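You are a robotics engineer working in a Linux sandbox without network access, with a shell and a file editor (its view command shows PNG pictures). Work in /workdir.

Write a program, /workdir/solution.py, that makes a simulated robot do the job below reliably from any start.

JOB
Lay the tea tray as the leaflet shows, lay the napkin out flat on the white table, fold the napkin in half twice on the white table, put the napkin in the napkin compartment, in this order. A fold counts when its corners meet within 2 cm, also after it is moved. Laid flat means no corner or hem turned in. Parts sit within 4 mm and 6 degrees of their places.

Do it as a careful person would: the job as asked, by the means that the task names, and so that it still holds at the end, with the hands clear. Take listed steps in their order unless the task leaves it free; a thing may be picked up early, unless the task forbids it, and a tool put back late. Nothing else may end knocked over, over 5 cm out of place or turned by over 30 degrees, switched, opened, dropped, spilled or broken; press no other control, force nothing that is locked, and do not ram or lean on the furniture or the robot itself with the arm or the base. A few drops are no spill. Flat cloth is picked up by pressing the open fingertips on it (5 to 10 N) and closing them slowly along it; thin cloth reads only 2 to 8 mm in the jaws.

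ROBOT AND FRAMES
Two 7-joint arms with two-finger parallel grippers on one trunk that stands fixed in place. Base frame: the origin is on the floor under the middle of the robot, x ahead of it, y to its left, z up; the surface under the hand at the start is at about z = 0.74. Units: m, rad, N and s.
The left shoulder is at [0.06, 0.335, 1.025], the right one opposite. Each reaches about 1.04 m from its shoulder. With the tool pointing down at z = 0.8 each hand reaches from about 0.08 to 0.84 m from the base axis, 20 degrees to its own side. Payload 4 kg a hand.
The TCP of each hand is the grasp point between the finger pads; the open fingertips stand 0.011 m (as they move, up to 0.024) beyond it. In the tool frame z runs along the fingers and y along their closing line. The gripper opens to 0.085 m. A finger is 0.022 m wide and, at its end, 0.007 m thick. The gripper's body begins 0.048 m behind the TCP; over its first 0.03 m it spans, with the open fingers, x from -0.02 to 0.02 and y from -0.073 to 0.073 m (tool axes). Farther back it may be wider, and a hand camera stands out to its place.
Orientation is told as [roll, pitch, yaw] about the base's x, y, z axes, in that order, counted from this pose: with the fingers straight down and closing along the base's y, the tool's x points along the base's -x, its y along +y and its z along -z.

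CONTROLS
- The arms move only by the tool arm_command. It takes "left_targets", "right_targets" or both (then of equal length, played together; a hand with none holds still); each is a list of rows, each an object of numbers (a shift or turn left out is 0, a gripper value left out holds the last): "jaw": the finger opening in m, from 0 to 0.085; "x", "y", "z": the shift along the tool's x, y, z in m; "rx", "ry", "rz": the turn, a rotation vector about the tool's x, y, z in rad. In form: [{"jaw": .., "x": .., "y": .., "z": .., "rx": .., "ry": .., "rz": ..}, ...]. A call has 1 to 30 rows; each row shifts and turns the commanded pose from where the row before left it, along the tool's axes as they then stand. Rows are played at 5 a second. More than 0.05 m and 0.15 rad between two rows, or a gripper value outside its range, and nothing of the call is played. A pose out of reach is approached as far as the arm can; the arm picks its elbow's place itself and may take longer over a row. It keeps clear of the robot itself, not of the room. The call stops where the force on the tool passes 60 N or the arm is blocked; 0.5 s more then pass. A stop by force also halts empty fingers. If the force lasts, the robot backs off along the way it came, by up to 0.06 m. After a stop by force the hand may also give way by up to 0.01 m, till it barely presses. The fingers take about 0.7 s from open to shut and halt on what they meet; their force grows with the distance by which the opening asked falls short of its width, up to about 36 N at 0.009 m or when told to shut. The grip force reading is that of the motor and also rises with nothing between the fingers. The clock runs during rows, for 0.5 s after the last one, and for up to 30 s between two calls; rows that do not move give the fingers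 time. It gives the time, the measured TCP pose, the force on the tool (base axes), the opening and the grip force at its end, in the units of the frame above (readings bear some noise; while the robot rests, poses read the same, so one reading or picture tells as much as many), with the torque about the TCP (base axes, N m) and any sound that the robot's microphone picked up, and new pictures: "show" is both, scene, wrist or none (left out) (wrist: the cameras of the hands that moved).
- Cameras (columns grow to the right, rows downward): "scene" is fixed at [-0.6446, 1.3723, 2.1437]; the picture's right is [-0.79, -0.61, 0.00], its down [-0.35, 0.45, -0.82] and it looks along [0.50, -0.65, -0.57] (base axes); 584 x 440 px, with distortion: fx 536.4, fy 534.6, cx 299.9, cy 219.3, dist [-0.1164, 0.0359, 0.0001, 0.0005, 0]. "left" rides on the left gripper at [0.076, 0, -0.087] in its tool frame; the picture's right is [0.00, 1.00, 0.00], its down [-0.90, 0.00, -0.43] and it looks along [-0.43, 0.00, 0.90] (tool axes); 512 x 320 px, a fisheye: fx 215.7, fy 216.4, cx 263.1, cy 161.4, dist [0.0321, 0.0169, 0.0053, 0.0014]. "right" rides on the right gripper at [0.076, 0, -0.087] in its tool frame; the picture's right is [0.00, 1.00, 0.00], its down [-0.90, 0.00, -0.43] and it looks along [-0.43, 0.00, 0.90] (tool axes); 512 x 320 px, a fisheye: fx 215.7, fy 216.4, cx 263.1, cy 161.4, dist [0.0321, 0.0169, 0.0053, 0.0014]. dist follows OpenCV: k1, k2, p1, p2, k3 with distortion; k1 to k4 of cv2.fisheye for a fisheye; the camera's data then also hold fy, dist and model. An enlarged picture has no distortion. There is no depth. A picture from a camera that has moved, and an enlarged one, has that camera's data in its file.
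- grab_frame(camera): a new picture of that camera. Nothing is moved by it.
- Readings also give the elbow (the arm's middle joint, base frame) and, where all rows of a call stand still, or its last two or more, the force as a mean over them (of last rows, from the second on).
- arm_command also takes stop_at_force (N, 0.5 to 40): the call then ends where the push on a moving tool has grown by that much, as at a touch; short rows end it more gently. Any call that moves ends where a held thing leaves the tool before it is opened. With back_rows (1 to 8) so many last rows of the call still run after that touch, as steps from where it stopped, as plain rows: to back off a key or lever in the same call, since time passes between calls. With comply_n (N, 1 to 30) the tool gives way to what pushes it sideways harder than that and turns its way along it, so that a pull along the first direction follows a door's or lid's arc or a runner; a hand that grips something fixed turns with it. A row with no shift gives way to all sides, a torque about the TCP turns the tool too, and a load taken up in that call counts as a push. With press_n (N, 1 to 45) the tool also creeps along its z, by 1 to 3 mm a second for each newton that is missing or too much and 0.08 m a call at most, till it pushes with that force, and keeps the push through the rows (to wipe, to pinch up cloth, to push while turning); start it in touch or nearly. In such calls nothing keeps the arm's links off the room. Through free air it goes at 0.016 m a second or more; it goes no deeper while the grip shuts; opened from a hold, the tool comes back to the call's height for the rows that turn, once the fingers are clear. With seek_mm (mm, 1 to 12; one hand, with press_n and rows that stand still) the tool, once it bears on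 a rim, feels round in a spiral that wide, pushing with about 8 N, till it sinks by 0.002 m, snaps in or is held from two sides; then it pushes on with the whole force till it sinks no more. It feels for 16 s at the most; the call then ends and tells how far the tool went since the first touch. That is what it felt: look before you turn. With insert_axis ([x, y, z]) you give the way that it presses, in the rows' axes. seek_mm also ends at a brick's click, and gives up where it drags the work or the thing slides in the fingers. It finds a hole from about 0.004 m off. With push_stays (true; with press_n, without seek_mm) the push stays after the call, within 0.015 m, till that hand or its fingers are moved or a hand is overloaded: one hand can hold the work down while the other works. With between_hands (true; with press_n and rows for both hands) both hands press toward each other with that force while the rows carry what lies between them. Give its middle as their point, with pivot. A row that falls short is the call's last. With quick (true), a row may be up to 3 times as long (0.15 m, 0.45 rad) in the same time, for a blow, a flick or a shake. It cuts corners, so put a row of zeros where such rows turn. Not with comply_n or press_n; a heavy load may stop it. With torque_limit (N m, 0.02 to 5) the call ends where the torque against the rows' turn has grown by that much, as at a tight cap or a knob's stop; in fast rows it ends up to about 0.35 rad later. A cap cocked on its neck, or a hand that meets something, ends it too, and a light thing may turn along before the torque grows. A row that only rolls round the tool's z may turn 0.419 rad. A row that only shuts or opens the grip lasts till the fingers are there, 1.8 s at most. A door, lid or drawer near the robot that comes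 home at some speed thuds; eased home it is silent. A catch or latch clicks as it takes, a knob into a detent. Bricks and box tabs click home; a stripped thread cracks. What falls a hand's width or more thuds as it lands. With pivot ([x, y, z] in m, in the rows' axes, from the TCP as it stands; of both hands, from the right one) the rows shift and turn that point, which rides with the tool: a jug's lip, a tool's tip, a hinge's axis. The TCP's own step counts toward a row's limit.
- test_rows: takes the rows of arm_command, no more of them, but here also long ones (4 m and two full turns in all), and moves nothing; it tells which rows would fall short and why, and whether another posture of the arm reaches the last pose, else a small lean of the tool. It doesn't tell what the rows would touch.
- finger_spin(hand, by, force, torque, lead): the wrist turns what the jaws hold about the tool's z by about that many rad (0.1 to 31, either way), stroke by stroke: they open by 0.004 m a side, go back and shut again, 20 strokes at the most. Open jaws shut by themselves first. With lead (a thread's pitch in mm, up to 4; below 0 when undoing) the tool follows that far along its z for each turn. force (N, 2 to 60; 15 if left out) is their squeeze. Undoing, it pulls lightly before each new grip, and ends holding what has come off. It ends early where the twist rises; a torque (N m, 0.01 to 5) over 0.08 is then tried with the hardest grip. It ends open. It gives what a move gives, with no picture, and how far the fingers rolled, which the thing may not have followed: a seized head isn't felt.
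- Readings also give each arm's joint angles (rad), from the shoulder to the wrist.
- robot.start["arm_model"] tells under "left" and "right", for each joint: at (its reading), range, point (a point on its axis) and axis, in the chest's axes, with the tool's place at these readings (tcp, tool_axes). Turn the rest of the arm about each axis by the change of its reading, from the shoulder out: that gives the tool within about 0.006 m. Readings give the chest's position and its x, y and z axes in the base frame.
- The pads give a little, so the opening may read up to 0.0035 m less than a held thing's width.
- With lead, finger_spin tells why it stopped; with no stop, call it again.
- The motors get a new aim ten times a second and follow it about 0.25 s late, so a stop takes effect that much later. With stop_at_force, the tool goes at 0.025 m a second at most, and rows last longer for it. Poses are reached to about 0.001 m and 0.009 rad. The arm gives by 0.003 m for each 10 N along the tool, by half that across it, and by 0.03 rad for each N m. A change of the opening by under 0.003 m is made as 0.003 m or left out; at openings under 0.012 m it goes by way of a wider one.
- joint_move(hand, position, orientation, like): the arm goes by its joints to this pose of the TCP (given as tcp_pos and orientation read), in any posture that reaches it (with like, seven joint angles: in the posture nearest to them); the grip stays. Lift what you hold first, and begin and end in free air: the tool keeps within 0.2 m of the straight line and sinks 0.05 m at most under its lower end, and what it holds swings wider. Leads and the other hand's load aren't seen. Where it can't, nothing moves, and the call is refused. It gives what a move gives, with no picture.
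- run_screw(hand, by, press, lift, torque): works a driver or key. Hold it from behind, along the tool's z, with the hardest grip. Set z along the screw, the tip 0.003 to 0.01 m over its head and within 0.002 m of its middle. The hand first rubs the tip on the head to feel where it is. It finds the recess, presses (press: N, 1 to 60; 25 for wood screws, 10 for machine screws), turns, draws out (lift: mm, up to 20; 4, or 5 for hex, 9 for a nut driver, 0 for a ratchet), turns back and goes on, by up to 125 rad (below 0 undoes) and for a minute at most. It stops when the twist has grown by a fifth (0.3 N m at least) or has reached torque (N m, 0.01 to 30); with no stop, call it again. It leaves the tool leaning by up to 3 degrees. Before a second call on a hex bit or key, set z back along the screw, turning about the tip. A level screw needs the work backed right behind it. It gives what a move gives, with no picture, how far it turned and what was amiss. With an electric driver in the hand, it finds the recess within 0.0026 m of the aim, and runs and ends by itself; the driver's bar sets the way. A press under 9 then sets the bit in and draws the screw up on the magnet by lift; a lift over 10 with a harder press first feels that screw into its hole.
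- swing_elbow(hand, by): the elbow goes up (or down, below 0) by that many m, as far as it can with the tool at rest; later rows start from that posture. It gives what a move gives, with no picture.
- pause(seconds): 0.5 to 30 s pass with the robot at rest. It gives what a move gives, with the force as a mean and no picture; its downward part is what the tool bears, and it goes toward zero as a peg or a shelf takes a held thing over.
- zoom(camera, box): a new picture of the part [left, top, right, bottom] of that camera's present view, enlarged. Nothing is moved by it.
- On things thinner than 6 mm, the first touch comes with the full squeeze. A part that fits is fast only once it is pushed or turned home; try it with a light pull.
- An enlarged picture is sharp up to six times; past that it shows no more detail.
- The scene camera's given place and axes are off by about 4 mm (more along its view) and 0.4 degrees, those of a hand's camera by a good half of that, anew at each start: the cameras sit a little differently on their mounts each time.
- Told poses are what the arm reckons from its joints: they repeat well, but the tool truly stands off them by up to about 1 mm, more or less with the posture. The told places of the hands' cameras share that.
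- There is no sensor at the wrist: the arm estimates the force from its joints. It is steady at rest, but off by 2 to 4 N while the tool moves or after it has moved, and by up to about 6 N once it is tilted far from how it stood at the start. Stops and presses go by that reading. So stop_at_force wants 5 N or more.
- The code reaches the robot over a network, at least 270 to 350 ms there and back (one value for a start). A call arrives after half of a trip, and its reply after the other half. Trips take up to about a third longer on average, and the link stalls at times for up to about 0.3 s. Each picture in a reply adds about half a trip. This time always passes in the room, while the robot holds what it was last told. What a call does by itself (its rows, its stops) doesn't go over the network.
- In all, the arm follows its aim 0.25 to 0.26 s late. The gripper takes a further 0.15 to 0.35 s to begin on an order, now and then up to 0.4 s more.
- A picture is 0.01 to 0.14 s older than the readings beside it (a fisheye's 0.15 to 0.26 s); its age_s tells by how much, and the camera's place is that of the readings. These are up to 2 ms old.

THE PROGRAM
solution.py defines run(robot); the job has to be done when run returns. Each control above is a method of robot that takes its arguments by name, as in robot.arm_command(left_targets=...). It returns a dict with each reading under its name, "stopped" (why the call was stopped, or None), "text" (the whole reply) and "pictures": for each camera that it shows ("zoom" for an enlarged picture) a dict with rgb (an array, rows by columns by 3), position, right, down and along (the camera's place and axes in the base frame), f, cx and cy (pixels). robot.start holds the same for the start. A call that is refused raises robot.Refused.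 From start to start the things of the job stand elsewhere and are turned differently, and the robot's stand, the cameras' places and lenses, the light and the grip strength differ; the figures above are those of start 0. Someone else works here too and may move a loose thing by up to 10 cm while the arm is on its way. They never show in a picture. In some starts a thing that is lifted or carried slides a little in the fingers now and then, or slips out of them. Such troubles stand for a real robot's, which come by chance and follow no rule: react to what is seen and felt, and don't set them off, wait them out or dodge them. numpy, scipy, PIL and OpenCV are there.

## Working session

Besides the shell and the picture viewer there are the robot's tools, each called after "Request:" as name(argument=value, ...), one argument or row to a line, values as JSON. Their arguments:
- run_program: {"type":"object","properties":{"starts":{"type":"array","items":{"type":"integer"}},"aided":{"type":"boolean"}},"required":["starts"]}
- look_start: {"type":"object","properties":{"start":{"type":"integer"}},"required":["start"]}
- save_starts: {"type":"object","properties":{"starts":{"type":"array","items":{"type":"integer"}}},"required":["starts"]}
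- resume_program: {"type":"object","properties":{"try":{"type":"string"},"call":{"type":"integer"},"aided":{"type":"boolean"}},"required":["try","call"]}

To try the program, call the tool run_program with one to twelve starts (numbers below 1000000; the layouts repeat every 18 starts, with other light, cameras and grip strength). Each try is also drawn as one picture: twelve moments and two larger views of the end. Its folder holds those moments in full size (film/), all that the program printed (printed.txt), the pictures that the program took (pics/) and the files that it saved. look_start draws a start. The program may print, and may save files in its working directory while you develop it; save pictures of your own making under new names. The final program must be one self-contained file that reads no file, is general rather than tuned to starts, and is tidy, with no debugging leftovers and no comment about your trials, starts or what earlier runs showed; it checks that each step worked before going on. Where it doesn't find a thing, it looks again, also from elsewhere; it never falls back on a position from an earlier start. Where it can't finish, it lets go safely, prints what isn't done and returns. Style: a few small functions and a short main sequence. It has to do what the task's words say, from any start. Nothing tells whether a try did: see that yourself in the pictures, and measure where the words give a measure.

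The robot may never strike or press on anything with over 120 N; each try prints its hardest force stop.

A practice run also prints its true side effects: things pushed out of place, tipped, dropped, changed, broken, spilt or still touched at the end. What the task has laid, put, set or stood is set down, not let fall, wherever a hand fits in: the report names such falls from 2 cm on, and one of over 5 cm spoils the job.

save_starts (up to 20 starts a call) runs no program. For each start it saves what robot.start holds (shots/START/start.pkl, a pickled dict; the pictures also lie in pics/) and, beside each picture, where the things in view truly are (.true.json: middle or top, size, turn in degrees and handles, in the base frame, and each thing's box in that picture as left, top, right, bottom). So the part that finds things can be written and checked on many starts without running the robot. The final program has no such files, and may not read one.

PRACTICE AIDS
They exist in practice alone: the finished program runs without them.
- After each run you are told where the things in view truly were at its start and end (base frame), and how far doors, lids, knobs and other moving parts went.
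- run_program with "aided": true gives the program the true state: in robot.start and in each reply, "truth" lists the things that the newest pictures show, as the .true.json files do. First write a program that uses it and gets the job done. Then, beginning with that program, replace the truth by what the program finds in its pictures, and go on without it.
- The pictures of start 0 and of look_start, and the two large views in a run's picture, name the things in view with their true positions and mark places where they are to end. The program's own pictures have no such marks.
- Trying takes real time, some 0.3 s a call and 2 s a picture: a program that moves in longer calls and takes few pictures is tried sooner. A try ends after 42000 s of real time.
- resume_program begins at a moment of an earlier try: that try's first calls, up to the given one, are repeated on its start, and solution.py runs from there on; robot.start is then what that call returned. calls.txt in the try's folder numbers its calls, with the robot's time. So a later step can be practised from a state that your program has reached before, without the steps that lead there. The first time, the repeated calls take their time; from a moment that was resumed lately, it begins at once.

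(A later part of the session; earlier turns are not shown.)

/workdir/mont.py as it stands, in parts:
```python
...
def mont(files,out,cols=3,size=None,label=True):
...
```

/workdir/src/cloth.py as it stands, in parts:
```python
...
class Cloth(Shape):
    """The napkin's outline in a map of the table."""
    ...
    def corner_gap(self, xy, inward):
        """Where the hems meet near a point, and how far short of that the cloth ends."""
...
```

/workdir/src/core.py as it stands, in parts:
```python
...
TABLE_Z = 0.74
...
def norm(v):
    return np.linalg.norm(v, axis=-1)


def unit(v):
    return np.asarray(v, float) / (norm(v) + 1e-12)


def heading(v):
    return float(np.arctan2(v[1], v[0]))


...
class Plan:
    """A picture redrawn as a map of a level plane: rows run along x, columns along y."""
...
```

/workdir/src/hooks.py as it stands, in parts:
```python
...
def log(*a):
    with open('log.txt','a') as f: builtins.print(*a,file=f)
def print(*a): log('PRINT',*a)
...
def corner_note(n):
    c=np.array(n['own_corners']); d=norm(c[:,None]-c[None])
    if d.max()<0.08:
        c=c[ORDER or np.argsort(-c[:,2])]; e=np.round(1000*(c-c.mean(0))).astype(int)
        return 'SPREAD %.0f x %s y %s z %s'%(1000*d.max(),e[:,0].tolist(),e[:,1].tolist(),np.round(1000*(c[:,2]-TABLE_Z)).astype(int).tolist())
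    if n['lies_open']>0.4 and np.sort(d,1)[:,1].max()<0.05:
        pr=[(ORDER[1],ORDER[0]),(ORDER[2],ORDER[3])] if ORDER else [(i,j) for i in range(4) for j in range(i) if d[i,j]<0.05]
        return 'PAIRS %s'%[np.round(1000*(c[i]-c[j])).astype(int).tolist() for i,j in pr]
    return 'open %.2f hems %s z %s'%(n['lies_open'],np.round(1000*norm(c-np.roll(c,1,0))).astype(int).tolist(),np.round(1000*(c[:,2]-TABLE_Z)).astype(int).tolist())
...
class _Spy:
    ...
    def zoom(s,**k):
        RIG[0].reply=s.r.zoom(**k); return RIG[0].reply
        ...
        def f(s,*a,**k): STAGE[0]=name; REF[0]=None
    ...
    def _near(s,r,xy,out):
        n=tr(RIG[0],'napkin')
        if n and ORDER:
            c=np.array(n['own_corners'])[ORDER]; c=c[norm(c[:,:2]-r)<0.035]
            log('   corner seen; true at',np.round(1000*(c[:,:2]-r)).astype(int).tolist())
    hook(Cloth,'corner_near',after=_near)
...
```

View /workdir/tmp/a.png

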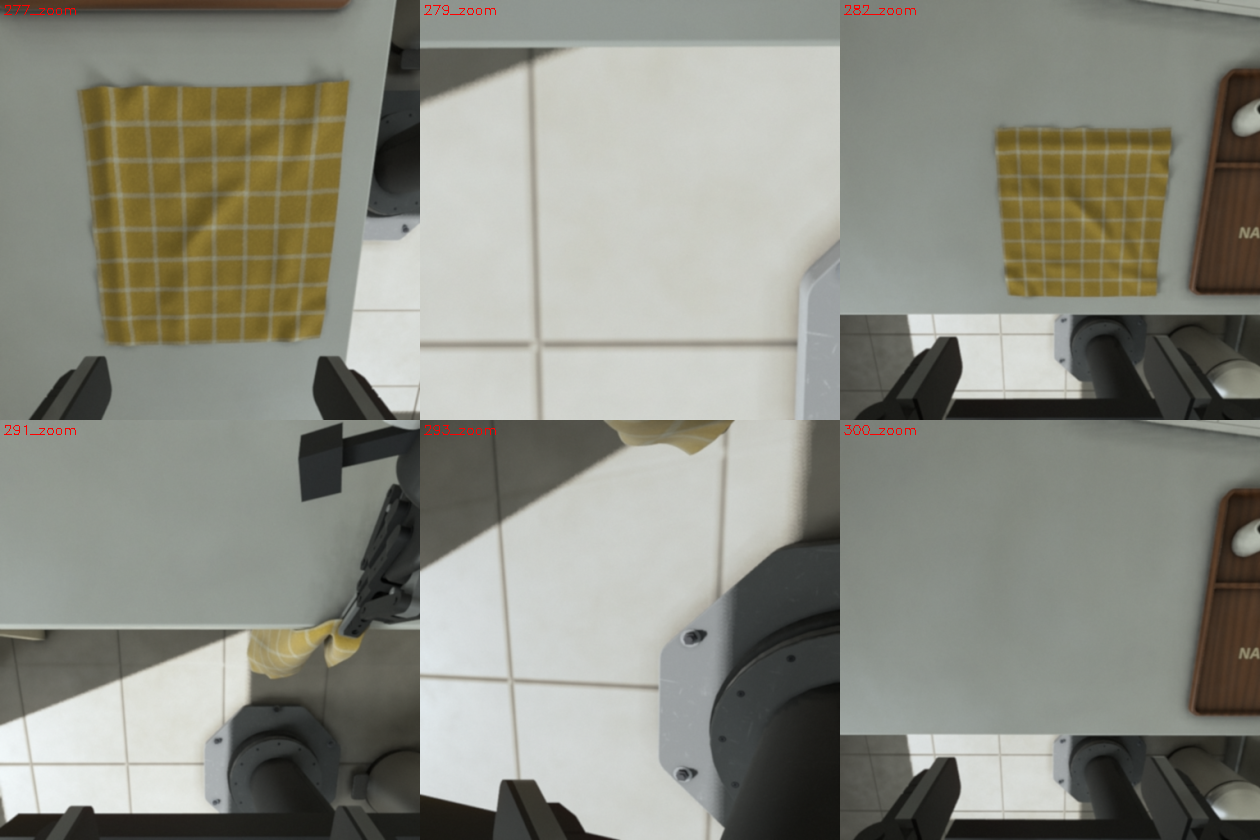

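```bash
cd /workdir && cat > seq.py <<'E'
import sys,re,cv2,mont
run=sys.argv[1]; lo,hi=int(sys.argv[2]),int(sys.argv[3]); size=int(sys.argv[4]) if len(sys.argv)>4 else 300
L=open(f'runs/{run}/log.txt').read().split('\n'); ims=[]; last=None; k=0; prev=None
for l in L:
    m=re.match(r'VIEW (\d+) .*area ([0-9.]+).*misfit (\[.*?\]).* z (\[.*?\])',l)
    if m: last=m
    if l.startswith('DO') or l.startswith('TIME') or l.startswith('FLAT'):
        if last and last.group(1)!=prev:
            prev=last.group(1)
            if lo<=k<hi:
                im=cv2.imread(f'runs/{run}/v{int(prev):02d}.png'); s=size/max(im.shape[:2]); im=cv2.resize(im,None,fx=s,fy=s,interpolation=cv2.INTER_AREA)
                t=re.sub(r' real \d+','',l).replace('DO ','').replace(', ',',')
                cv2.putText(im,f'{k} v{prev} z'+last.group(4).replace(', ',','),(2,12),0,0.42,(0,0,200),1); cv2.putText(im,t,(2,im.shape[0]-4),0,0.42,(0,0,200),1); ims.append(im)
            k+=1
mont.mont(ims,'tmp/a.png',1500//size,None)
E
python3 seq.py 066_start10 0 15
```

```text
(no output)
```

View /workdir/tmp/a.png

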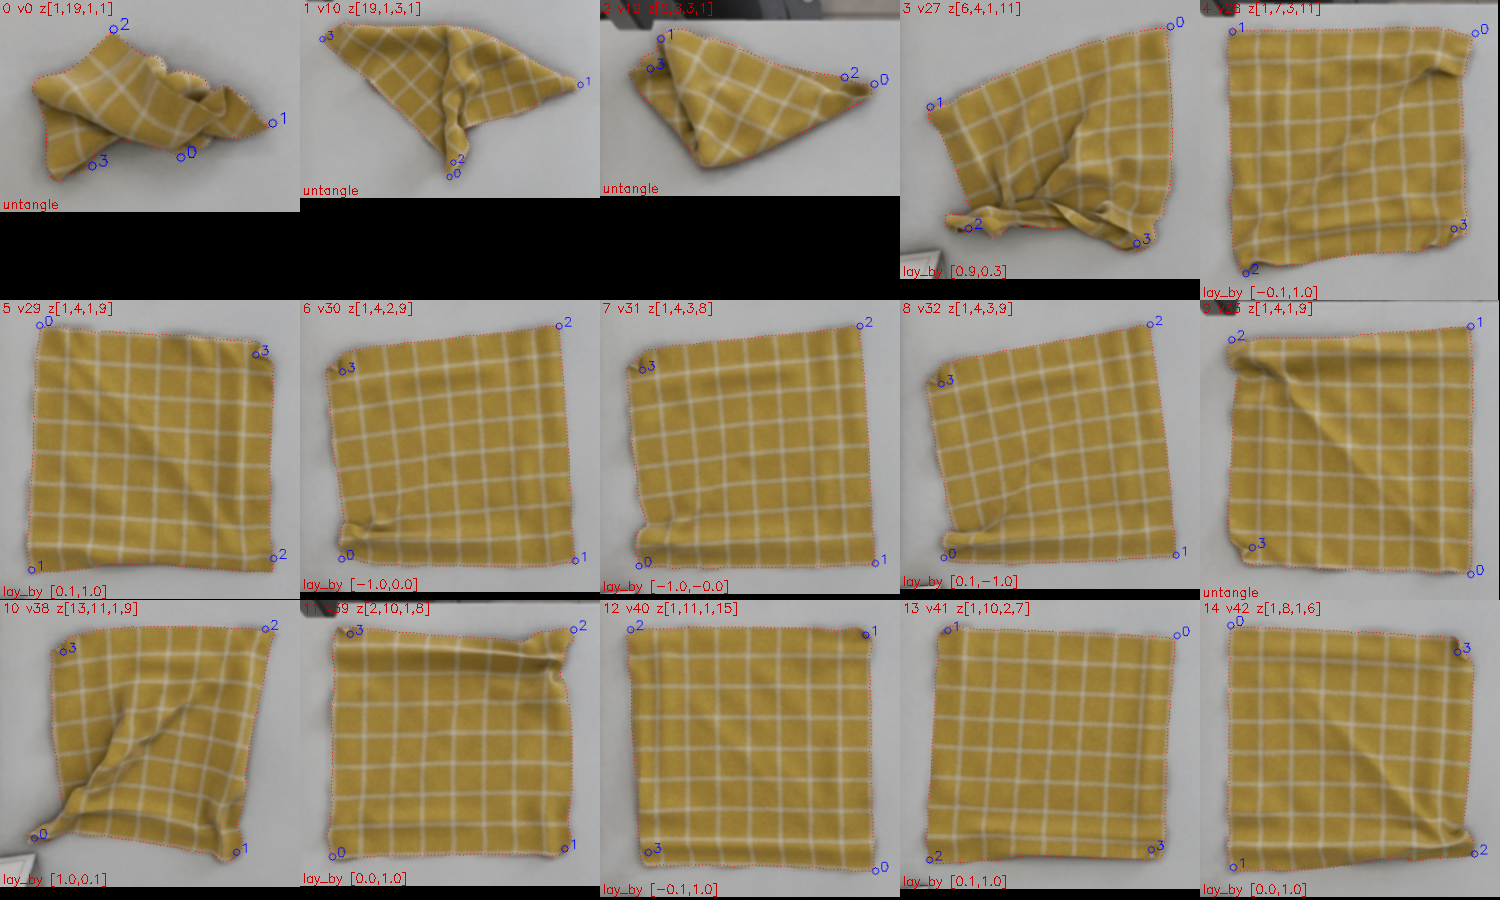

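```bash
cd /workdir && python3 seq.py 066_start11 2 22 && cp tmp/a.png tmp/b.png && python3 seq.py 066_start13 1 21; grep -E 'VIEW (29|3[0-3]|4[0-3]) ' runs/066_start10/log.txt | cut -c1-110; for s in 11 13; do grep 'gaps' runs/066_start$s/log.txt | sed -E 's/gap //g' | cut -c1-150; echo; done
```

```text
VIEW 29 t 909.3 area 0.94 sides [264, 270, 271, 252] misfit [14, 10]  open 0.92 hems [244, 274, 271, 229] z [1
VIEW 30 t 951.9 area 0.95 sides [281, 276, 248, 266] misfit [17, 11]  open 0.92 hems [218, 272, 274, 258] z [1
VIEW 31 t 992.6 area 0.97 sides [279, 276, 254, 269] misfit [17, 11]  open 0.95 hems [228, 275, 277, 258] z [1
VIEW 32 t 1030.4 area 0.95 sides [281, 277, 241, 268] misfit [16, 10]  open 0.93 hems [208, 278, 278, 260] z [
VIEW 33 t 1070.2 area 0.94 sides [274, 265, 248, 272] misfit [16, 12]  open 0.92 hems [246, 277, 267, 233] z [
VIEW 40 t 1255.7 area 0.96 sides [271, 273, 267, 262] misfit [6, 3]  open 0.94 hems [257, 266, 265, 252] z [1,
VIEW 41 t 1297.7 area 0.97 sides [273, 273, 276, 256] misfit [5, 4]  open 0.95 hems [251, 267, 268, 258] z [1,
VIEW 42 t 1340.2 area 0.94 sides [275, 278, 265, 243] misfit [17, 12]  open 0.92 hems [256, 271, 271, 227] z [
VIEW 43 t 1377.1 area 0.98 sides [275, 276, 260, 272] misfit [16, 11]  open 0.95 hems [237, 272, 270, 257] z [
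  gaps c0 4.3 z 1 in 2 | c1 9.8 z 0 in 21 | c2 -0.0 z 1 in -1 | c3 19.9 z 14 in 35
  gaps c0 4.3 z 1 in 2 | c1 10.7 z 1 in 22 | c2 -0.1 z 1 in -1 | c3 7.0 z 9 in 5
  gaps c2 4.3 z 1 in 5 | c3 1.5 z 2 in 3 | c0 3.5 z 1 in -1 | c1 5.7 z 1 in 3
  gaps c2 4.9 z 1 in 6 | c3 2.1 z 2 in 3 | c0 2.9 z 1 in -2 | c1 13.4 z 1 in 18
  gaps c3 -0.7 z 1 in -2 | c0 4.9 z 1 in 4 | c1 9.8 z 1 in 9 | c2 0.9 z 1 in -1
  gaps c3 -0.7 z 1 in -1 | c0 4.9 z 1 in 4 | c1 13.4 z 1 in 20 | c2 0.8 z 1 in -2
  gaps c2 1.0 z 1 in 1 | c3 1.8 z 1 in 3 | c0 2.1 z 1 in -3 | c1 9.2 z 1 in 6
  gaps c2 1.4 z 1 in 2 | c3 1.5 z 1 in 3 | c0 2.8 z 1 in -3 | c1 12.8 z 1 in 17
  gaps c2 1.5 z 1 in 2 | c3 2.9 z 1 in 4 | c0 3.5 z 1 in -2 | c1 12.7 z 1 in 18
  gaps c2 0.7 z 1 in 1 | c3 1.6 z 1 in 3 | c0 2.8 z 1 in -3 | c1 13.2 z 1 in 22
  gaps c1 8.5 z 1 in 9 | c2 1.4 z 1 in 3 | c3 0.8 z 1 in -2 | c0 3.5 z 1 in -1
  gaps c1 19.9 z 1 in 33 | c2 0.5 z 1 in 1 | c3 -0.1 z 1 in -2 | c0 3.1 z 1 in -2
  gaps c0 1.5 z 1 in -1 | c1 15.0 z 0 in 27 | c2 0.3 z 1 in -1 | c3 3.7 z 1 in 0
  gaps c0 1.4 z 1 in -1 | c1 14.1 z 1 in 26 | c2 0.3 z 1 in -1 | c3 3.7 z 1 in -0

  gaps c0 5.6 z 1 in 2 | c3 0.1 z 1 in -2 | c2 0.7 z 1 in 1 | c1 4.4 z 1 in 4
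  gaps c0 5.3 z 1 in 2 | c3 0.1 z 1 in -2 | c2 0.7 z 1 in 1 | c1 4.1 z 1 in 4
  gaps c2 -0.7 z 1 in -2 | c1 5.0 z 1 in 4 | c0 7.2 z 1 in 5 | c3 1.4 z 2 in 1
  gaps c2 -0.7 z 1 in -2 | c1 5.7 z 1 in 4 | c0 5.8 z 1 in 4 | c3 1.4 z 2 in 1
  gaps c3 15.3 z 19 in 21 | c2 0.1 z 2 in -1 | c1 0.1 z 2 in 0 | c0 7.0 z 2 in 5
  gaps c3 5.6 z 6 in 4 | c2 0.8 z 2 in -1 | c1 -0.3 z 2 in 0 | c0 5.0 z 1 in 3
  gaps c1 -0.1 z 1 in -2 | c0 2.6 z 5 in -1 | c3 9.6 z 9 in 18 | c2 0.2 z 7 in 1
  gaps c1 0.1 z 1 in -3 | c0 2.2 z 5 in -2 | c3 10.1 z 11 in 14 | c2 -0.1 z 7 in 1
  gaps c1 -0.6 z 1 in -3 | c0 2.0 z 5 in -1 | c3 10.5 z 11 in 14 | c2 0.6 z 7 in 1
  gaps c3 9.9 z 11 in 11 | c2 1.5 z 8 in 1 | c1 -0.6 z 1 in -1 | c0 4.8 z 1 in 2
  gaps c3 9.7 z 11 in 11 | c2 1.7 z 8 in 1 | c1 -0.6 z 1 in -1 | c0 4.9 z 1 in 2
```

View /workdir/tmp/b.png

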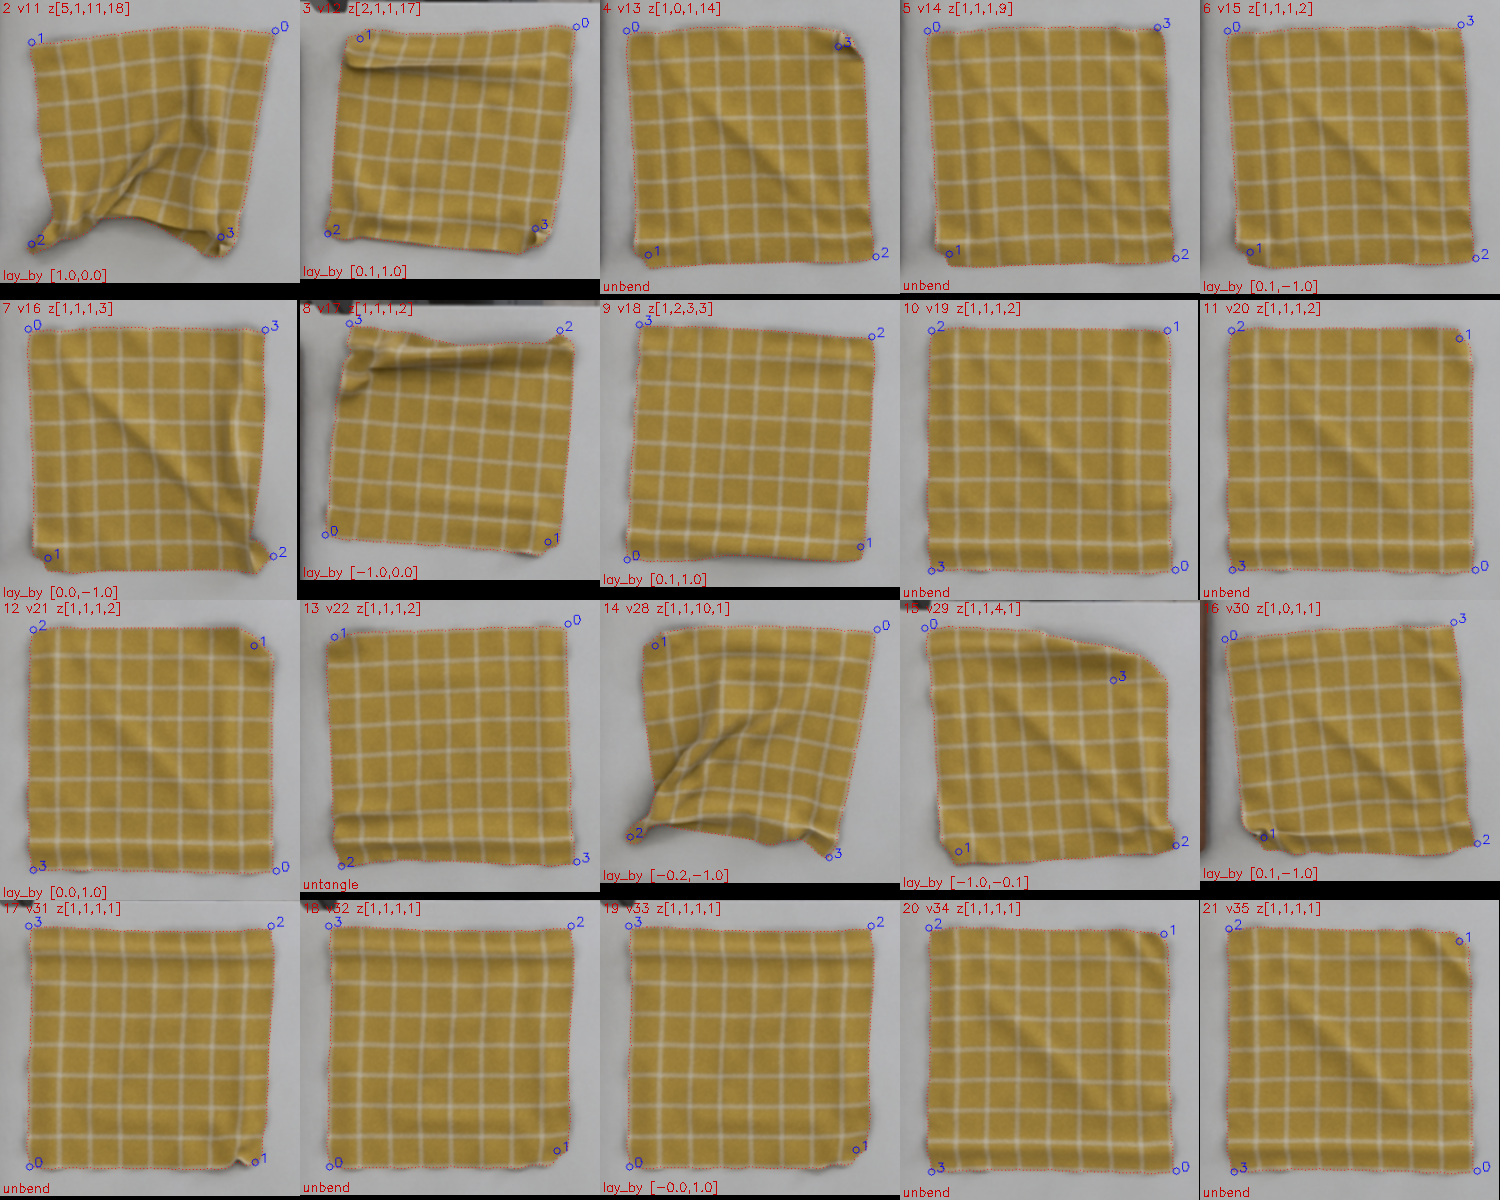

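View /workdir/tmp/a.png

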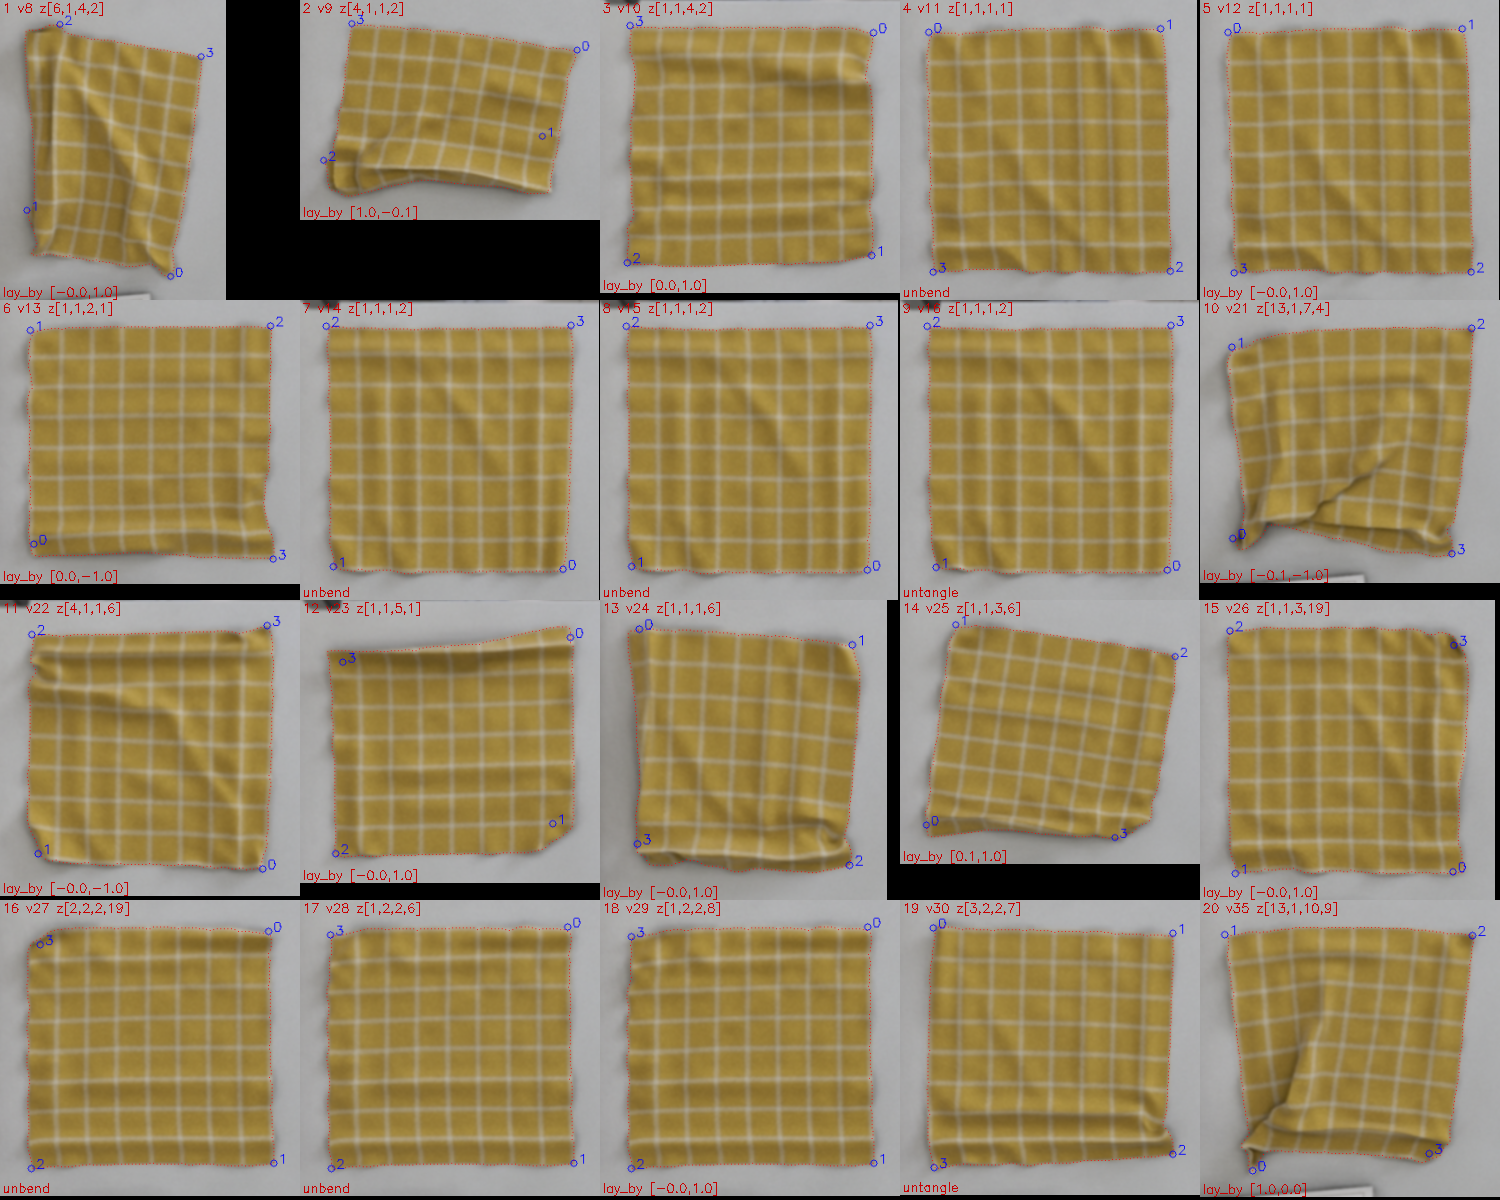

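```bash
cd /workdir && for s in 3 7 17; do echo "== $s"; grep -E 'gaps|^ORDER|tr (fold2|stow|let)|corner seen|^DONE' runs/066_start$s/log.txt | awk '/gaps/{g=$0; next} /ORDER/{print g} {print} /DONE/{exit}' | sed -E 's/, /,/g; s/gap //g; s/ +/ /g; s/corner seen; true at/seen/' | cut -c1-140; done
```

```text
== 3
 gaps c1 2.8 z 6 in 1 | c2 0.7 z 1 in -0 | c3 1.4 z 1 in 0 | c0 2.1 z 11 in 2
ORDER ABCD [2,1,0,3] z [1,6,11,1]
 seen [[1,0],[-1,8]]
 tr fold2 jaws 2.3 2.0 B-A [-6,4,-3] C-D [6,2,11] D [0,0,1]
 tr fold2 jaws 2.0 2.0 B-A [-6,-1,-6] C-D [5,3,11] D [-5,-6,1]
 seen [[4,-3],[-1,-6]]
 tr fold2 jaws 2.0 2.0 B-A [-7,-2,-5] C-D [6,2,11] D [-5,-5,1]
 seen [[4,-2],[-2,-4]]
 tr fold2 jaws 2.0 2.0 B-A [-7,-1,-5] C-D [7,3,12] D [-4,-4,1] A-D [7,-23,47] S 53
 tr fold2 jaws 2.0 2.0 B-A [-7,-2,-5] C-D [5,2,11] D [-2,4,1] A-D [8,-14,30] S 34
 tr let right jaws 2.0 30.0 B-A [-6,-2,-5] C-D [5,1,12] D [-2,5,1] A-D [7,-15,30] S 34
 tr let left jaws 30.0 30.0 B-A [-3,-1,-2] C-D [4,3,7] D [-2,5,1] A-D [2,-6,7] S 11
 seen [[1,-8],[-2,-9],[3,1],[-1,-2]]
 seen [[-1,-11],[-3,-12],[0,-1],[2,-5]]
 tr stow jaws 2.7 85.0 B-A [1,1,-1] C-D [3,6,7] D [0,0,14] A-D [-3,-1,2] S 10
 tr stow jaws 2.7 3.5 B-A [1,0,-1] C-D [3,6,7] D [0,0,14] A-D [-3,0,2] S 10
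 tr stow jaws 2.7 2.3 B-A [1,0,0] C-D [4,6,7] D [1,-5,30] A-D [-3,-1,2] S 11
 tr stow jaws 2.7 2.3 B-A [1,0,-1] C-D [3,7,8] D [102,-121,40] A-D [-3,0,3] S 11
 tr stow jaws 2.7 2.3 B-A [1,0,-1] C-D [4,7,7] D [102,-341,39] A-D [-3,0,2] S 11
 tr stow jaws 2.7 2.7 B-A [1,0,-1] C-D [4,7,8] D [102,-360,25] A-D [-3,0,3] S 11
 tr let right jaws 2.7 29.6 B-A [1,1,-1] C-D [4,6,8] D [102,-360,25] A-D [-3,-1,3] S 11
 tr let left jaws 29.6 29.6 B-A [1,2,-2] C-D [7,-3,13] D [98,-341,23] A-D [-3,-18,7] S 20
DONE real 2224
== 7
 gaps c2 0.7 z 1 in -3 | c3 1.4 z 1 in 2 | c0 3.6 z 7 in 1 | c1 4.2 z 1 in 2
ORDER ABCD [3,2,1,0] z [1,1,1,7]
 seen [[1,1],[0,-2]]
 tr fold2 jaws 2.0 2.0 B-A [-1,-3,5] C-D [1,-6,1] D [0,0,1]
 tr fold2 jaws 2.0 2.0 B-A [1,2,3] C-D [1,-7,1] D [-6,-5,1]
 seen [[-4,-11],[-5,-4]]
 tr fold2 jaws 2.0 2.0 B-A [1,3,3] C-D [2,-7,1] D [-6,-5,1]
 seen [[-2,-11],[-4,-4]]
 tr fold2 jaws 2.0 2.0 B-A [3,2,2] C-D [2,-7,1] D [-6,-3,1] A-D [3,-26,40] S 49
 tr fold2 jaws 2.0 2.0 B-A [4,1,2] C-D [0,-4,1] D [-4,1,1] A-D [4,-13,24] S 30
 tr let right jaws 2.0 29.9 B-A [4,2,3] C-D [1,-4,1] D [-7,2,1] A-D [2,-15,23] S 30
 tr let left jaws 29.9 29.9 B-A [3,4,0] C-D [0,-3,1] D [-7,2,1] A-D [1,-7,8] S 11
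 seen [[-2,-8],[1,-4],[-3,-4],[-3,-1]]
 seen [[-3,-7],[-1,-2],[3,-6],[4,0]]
 tr stow jaws 2.9 85.3 B-A [3,3,1] C-D [-3,-1,1] D [0,0,19] A-D [-3,-4,0] S 5
 tr stow jaws 2.9 2.3 B-A [4,2,2] C-D [-4,-1,0] D [1,0,19] A-D [-4,-3,-1] S 5
 tr stow jaws 2.9 2.0 B-A [4,3,2] C-D [-4,-2,0] D [1,-5,36] A-D [-4,-4,-1] S 6
 tr stow jaws 2.9 2.0 B-A [4,3,2] C-D [-4,-1,0] D [105,-161,47] A-D [-4,-3,-1] S 5
 tr stow jaws 2.9 2.0 B-A [4,2,1] C-D [-4,-1,1] D [104,-382,45] A-D [-4,-3,0] S 5
 tr stow jaws 2.9 2.9 B-A [4,2,2] C-D [-3,-1,0] D [105,-400,31] A-D [-4,-3,-1] S 5
 tr let right jaws 2.9 29.6 B-A [4,3,2] C-D [-4,-1,0] D [105,-401,31] A-D [-4,-3,-1] S 5
 tr let left jaws 29.6 29.6 B-A [3,6,0] C-D [-2,-9,9] D [95,-384,8] A-D [5,-11,19] S 23
DONE real 2393
== 17
 gaps c0 2.0 z 5 in -1 | c1 -1.3 z 3 in -2 | c2 1.5 z 1 in -0 | c3 2.9 z 1 in 3
ORDER ABCD [1,0,3,2] z [3,5,1,1]
 seen [[2,-4],[-1,-4]]
 tr fold2 jaws 1.9 1.9 B-A [2,-3,4] C-D [-2,-9,6] D [0,0,1]
 tr fold2 jaws 1.9 1.9 B-A [2,1,3] C-D [-2,-9,5] D [-3,-3,1]
 seen [[-2,-8],[0,1]]
 tr fold2 jaws 1.9 1.9 B-A [3,2,2] C-D [-2,-9,5] D [-3,-3,1]
 seen [[-2,-8],[0,1]]
 tr fold2 jaws 1.9 1.9 B-A [5,1,2] C-D [-2,-9,5] D [-3,-3,1] A-D [3,-24,48] S 56
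 tr fold2 jaws 1.9 2.2 B-A [6,1,2] C-D [-1,-8,2] D [-4,-3,1] A-D [7,-9,31] S 36
 tr let right jaws 1.9 30.3 B-A [6,1,2] C-D [-1,-8,5] D [-6,-4,1] A-D [6,-8,31] S 36
 tr let left jaws 30.0 30.3 B-A [12,5,-5] C-D [-1,-8,6] D [-7,-5,1] A-D [4,5,5] S 25
 seen [[1,0],[13,5],[-4,-13],[-3,-5]]
 seen [[1,-1],[13,7],[-2,-13],[1,-5]]
 tr stow jaws 3.3 85.1 B-A [13,9,2] C-D [-2,-2,-1] D [0,0,19] A-D [1,6,10] S 27
 tr stow jaws 3.3 2.2 B-A [13,8,2] C-D [-2,-2,-1] D [0,0,19] A-D [1,7,10] S 27
 tr stow jaws 3.3 1.9 B-A [13,9,2] C-D [-2,-2,-1] D [1,-3,29] A-D [1,6,10] S 27
 tr stow jaws 3.3 1.9 B-A [13,8,2] C-D [-2,-1,0] D [102,-209,43] A-D [1,7,10] S 26
 tr stow jaws 3.3 1.9 B-A [13,8,2] C-D [-2,-1,-1] D [101,-430,41] A-D [1,7,9] S 26
 tr stow jaws 3.3 3.3 B-A [14,8,1] C-D [-1,-1,0] D [103,-448,26] A-D [1,7,10] S 25
 tr let right jaws 3.3 30.3 B-A [13,8,1] C-D [-1,-2,0] D [103,-448,26] A-D [1,6,10] S 25
 tr let left jaws 30.0 30.3 B-A [11,10,-3] C-D [-1,-3,2] D [96,-443,7] A-D [4,6,7] S 25
DONE real 2717
```

```bash
cd /workdir && cat > ld.py <<'E'
import json,glob,cv2,numpy as np
exec(open('/workdir/src/core.py').read()+open('/workdir/src/tray.py').read()+open('/workdir/src/cloth.py').read())
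def looks(run):
    L=[json.loads(l) for l in open(f'{run}/looks.jsonl')]
    Z=sorted(glob.glob(f'{run}/pics/*zoom.png'),key=lambda f:int(f.split('/')[-1].split('_')[0]))
    for d in L: d['file']=Z[d['k']-L[0]['k']+len(Z)-len(L)]; d['run']=run
    return L
def pic(d):
    p={k:(np.array(v) if isinstance(v,list) else v) for k,v in d['cam'].items()}; p['rgb']=cv2.imread(d['file'])[...,::-1].copy(); return p
E
cat > tmp/cg.py <<'E'
from ld import *
import mont
out=[]; seen=set()
for run in sorted(glob.glob('runs/066_*')):
  for d in looks(run):
    if d['half']==0.075 and d['napkin']:
        c=np.array(d['napkin']['own_corners']); xy=np.array(d['centre'][:2]); k=np.argmin(norm(c[:,:2]-xy)); inward=unit(c.mean(0)[:2]-xy)
        p=pic(d); cl=Cloth(Plan(p,xy,0.0825,TABLE_Z+0.002))
        try: m,gap=cl.corner_gap(xy,inward)
        except Setback: continue
        key=(run,k,round(gap*1000/1.5),round((c[k,2]-TABLE_Z)*500))
        if gap>0.005 and key not in seen:
            seen.add(key)
            pl=Plan(p,m+0.012*inward,0.028,TABLE_Z+0.002,0.00033); im=np.clip(pl.rgb*(190/np.median(pl.rgb[pl.rgb.min(2)>0.75*pl.rgb.max(2)])),0,255).astype(np.uint8)[...,::-1]
            im=np.ascontiguousarray(np.rot90(im,-int(round((heading(inward)-np.pi/4)/(np.pi/2)))))
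            z=1000*(c[k,2]-TABLE_Z); cv2.putText(im,'%s c%d g%.0f z%.0f in%.0f'%(run[14:],k,gap*1000,z,1000*(c[k,:2]-m)@inward),(2,12),0,0.42,(0,0,200),1)
            out.append((z>3.5,gap,im))
out.sort(key=lambda o:o[:2]); print(len(out))
mont.mont([o[2] for o in out],'tmp/a.png',9)
E
PYTHONPATH=. python3 tmp/cg.py
```

```text
Traceback (most recent call last):
  File "/workdir/tmp/cg.py", line 1, in <module>
    from ld import *
  File "/workdir/ld.py", line 1, in <module>
    import json,glob,cv2,numpy as np
ModuleNotFoundError: No module named 'cv2'
```

View /workdir/tmp/a.png

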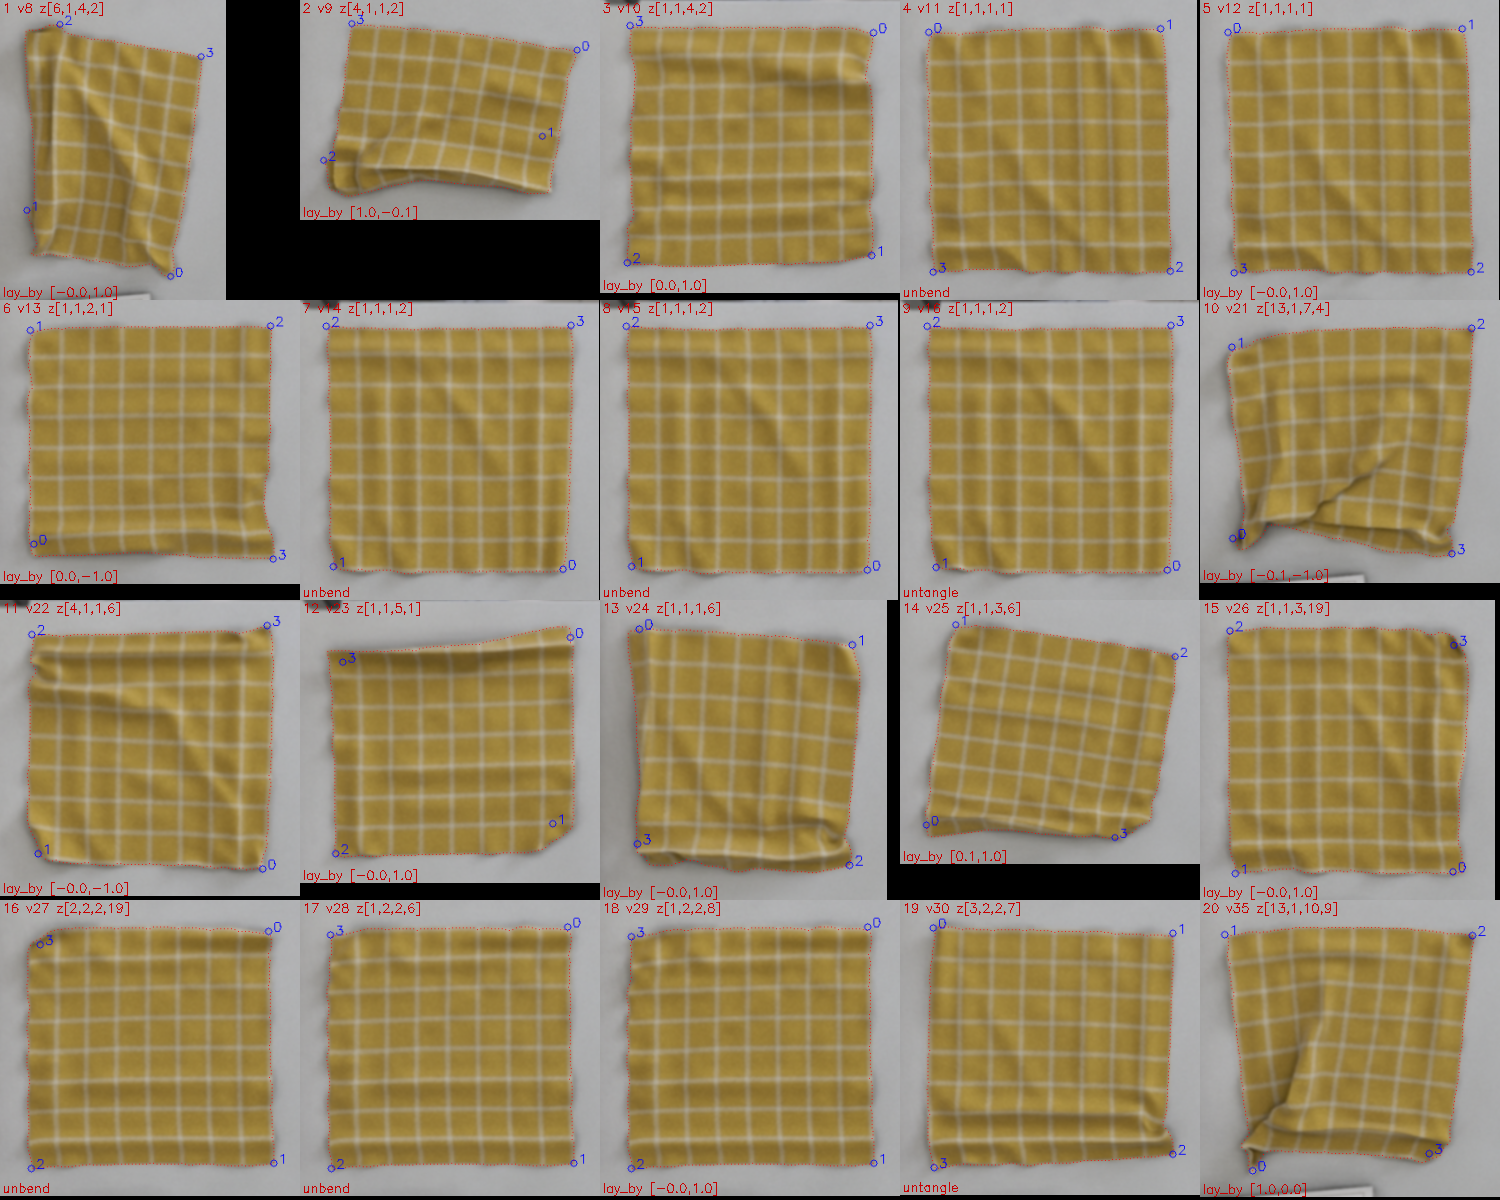

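```bash
cd /workdir && PYTHONPATH=.:$PYTHONPATH python3 tmp/cg.py
```

```text
44
```

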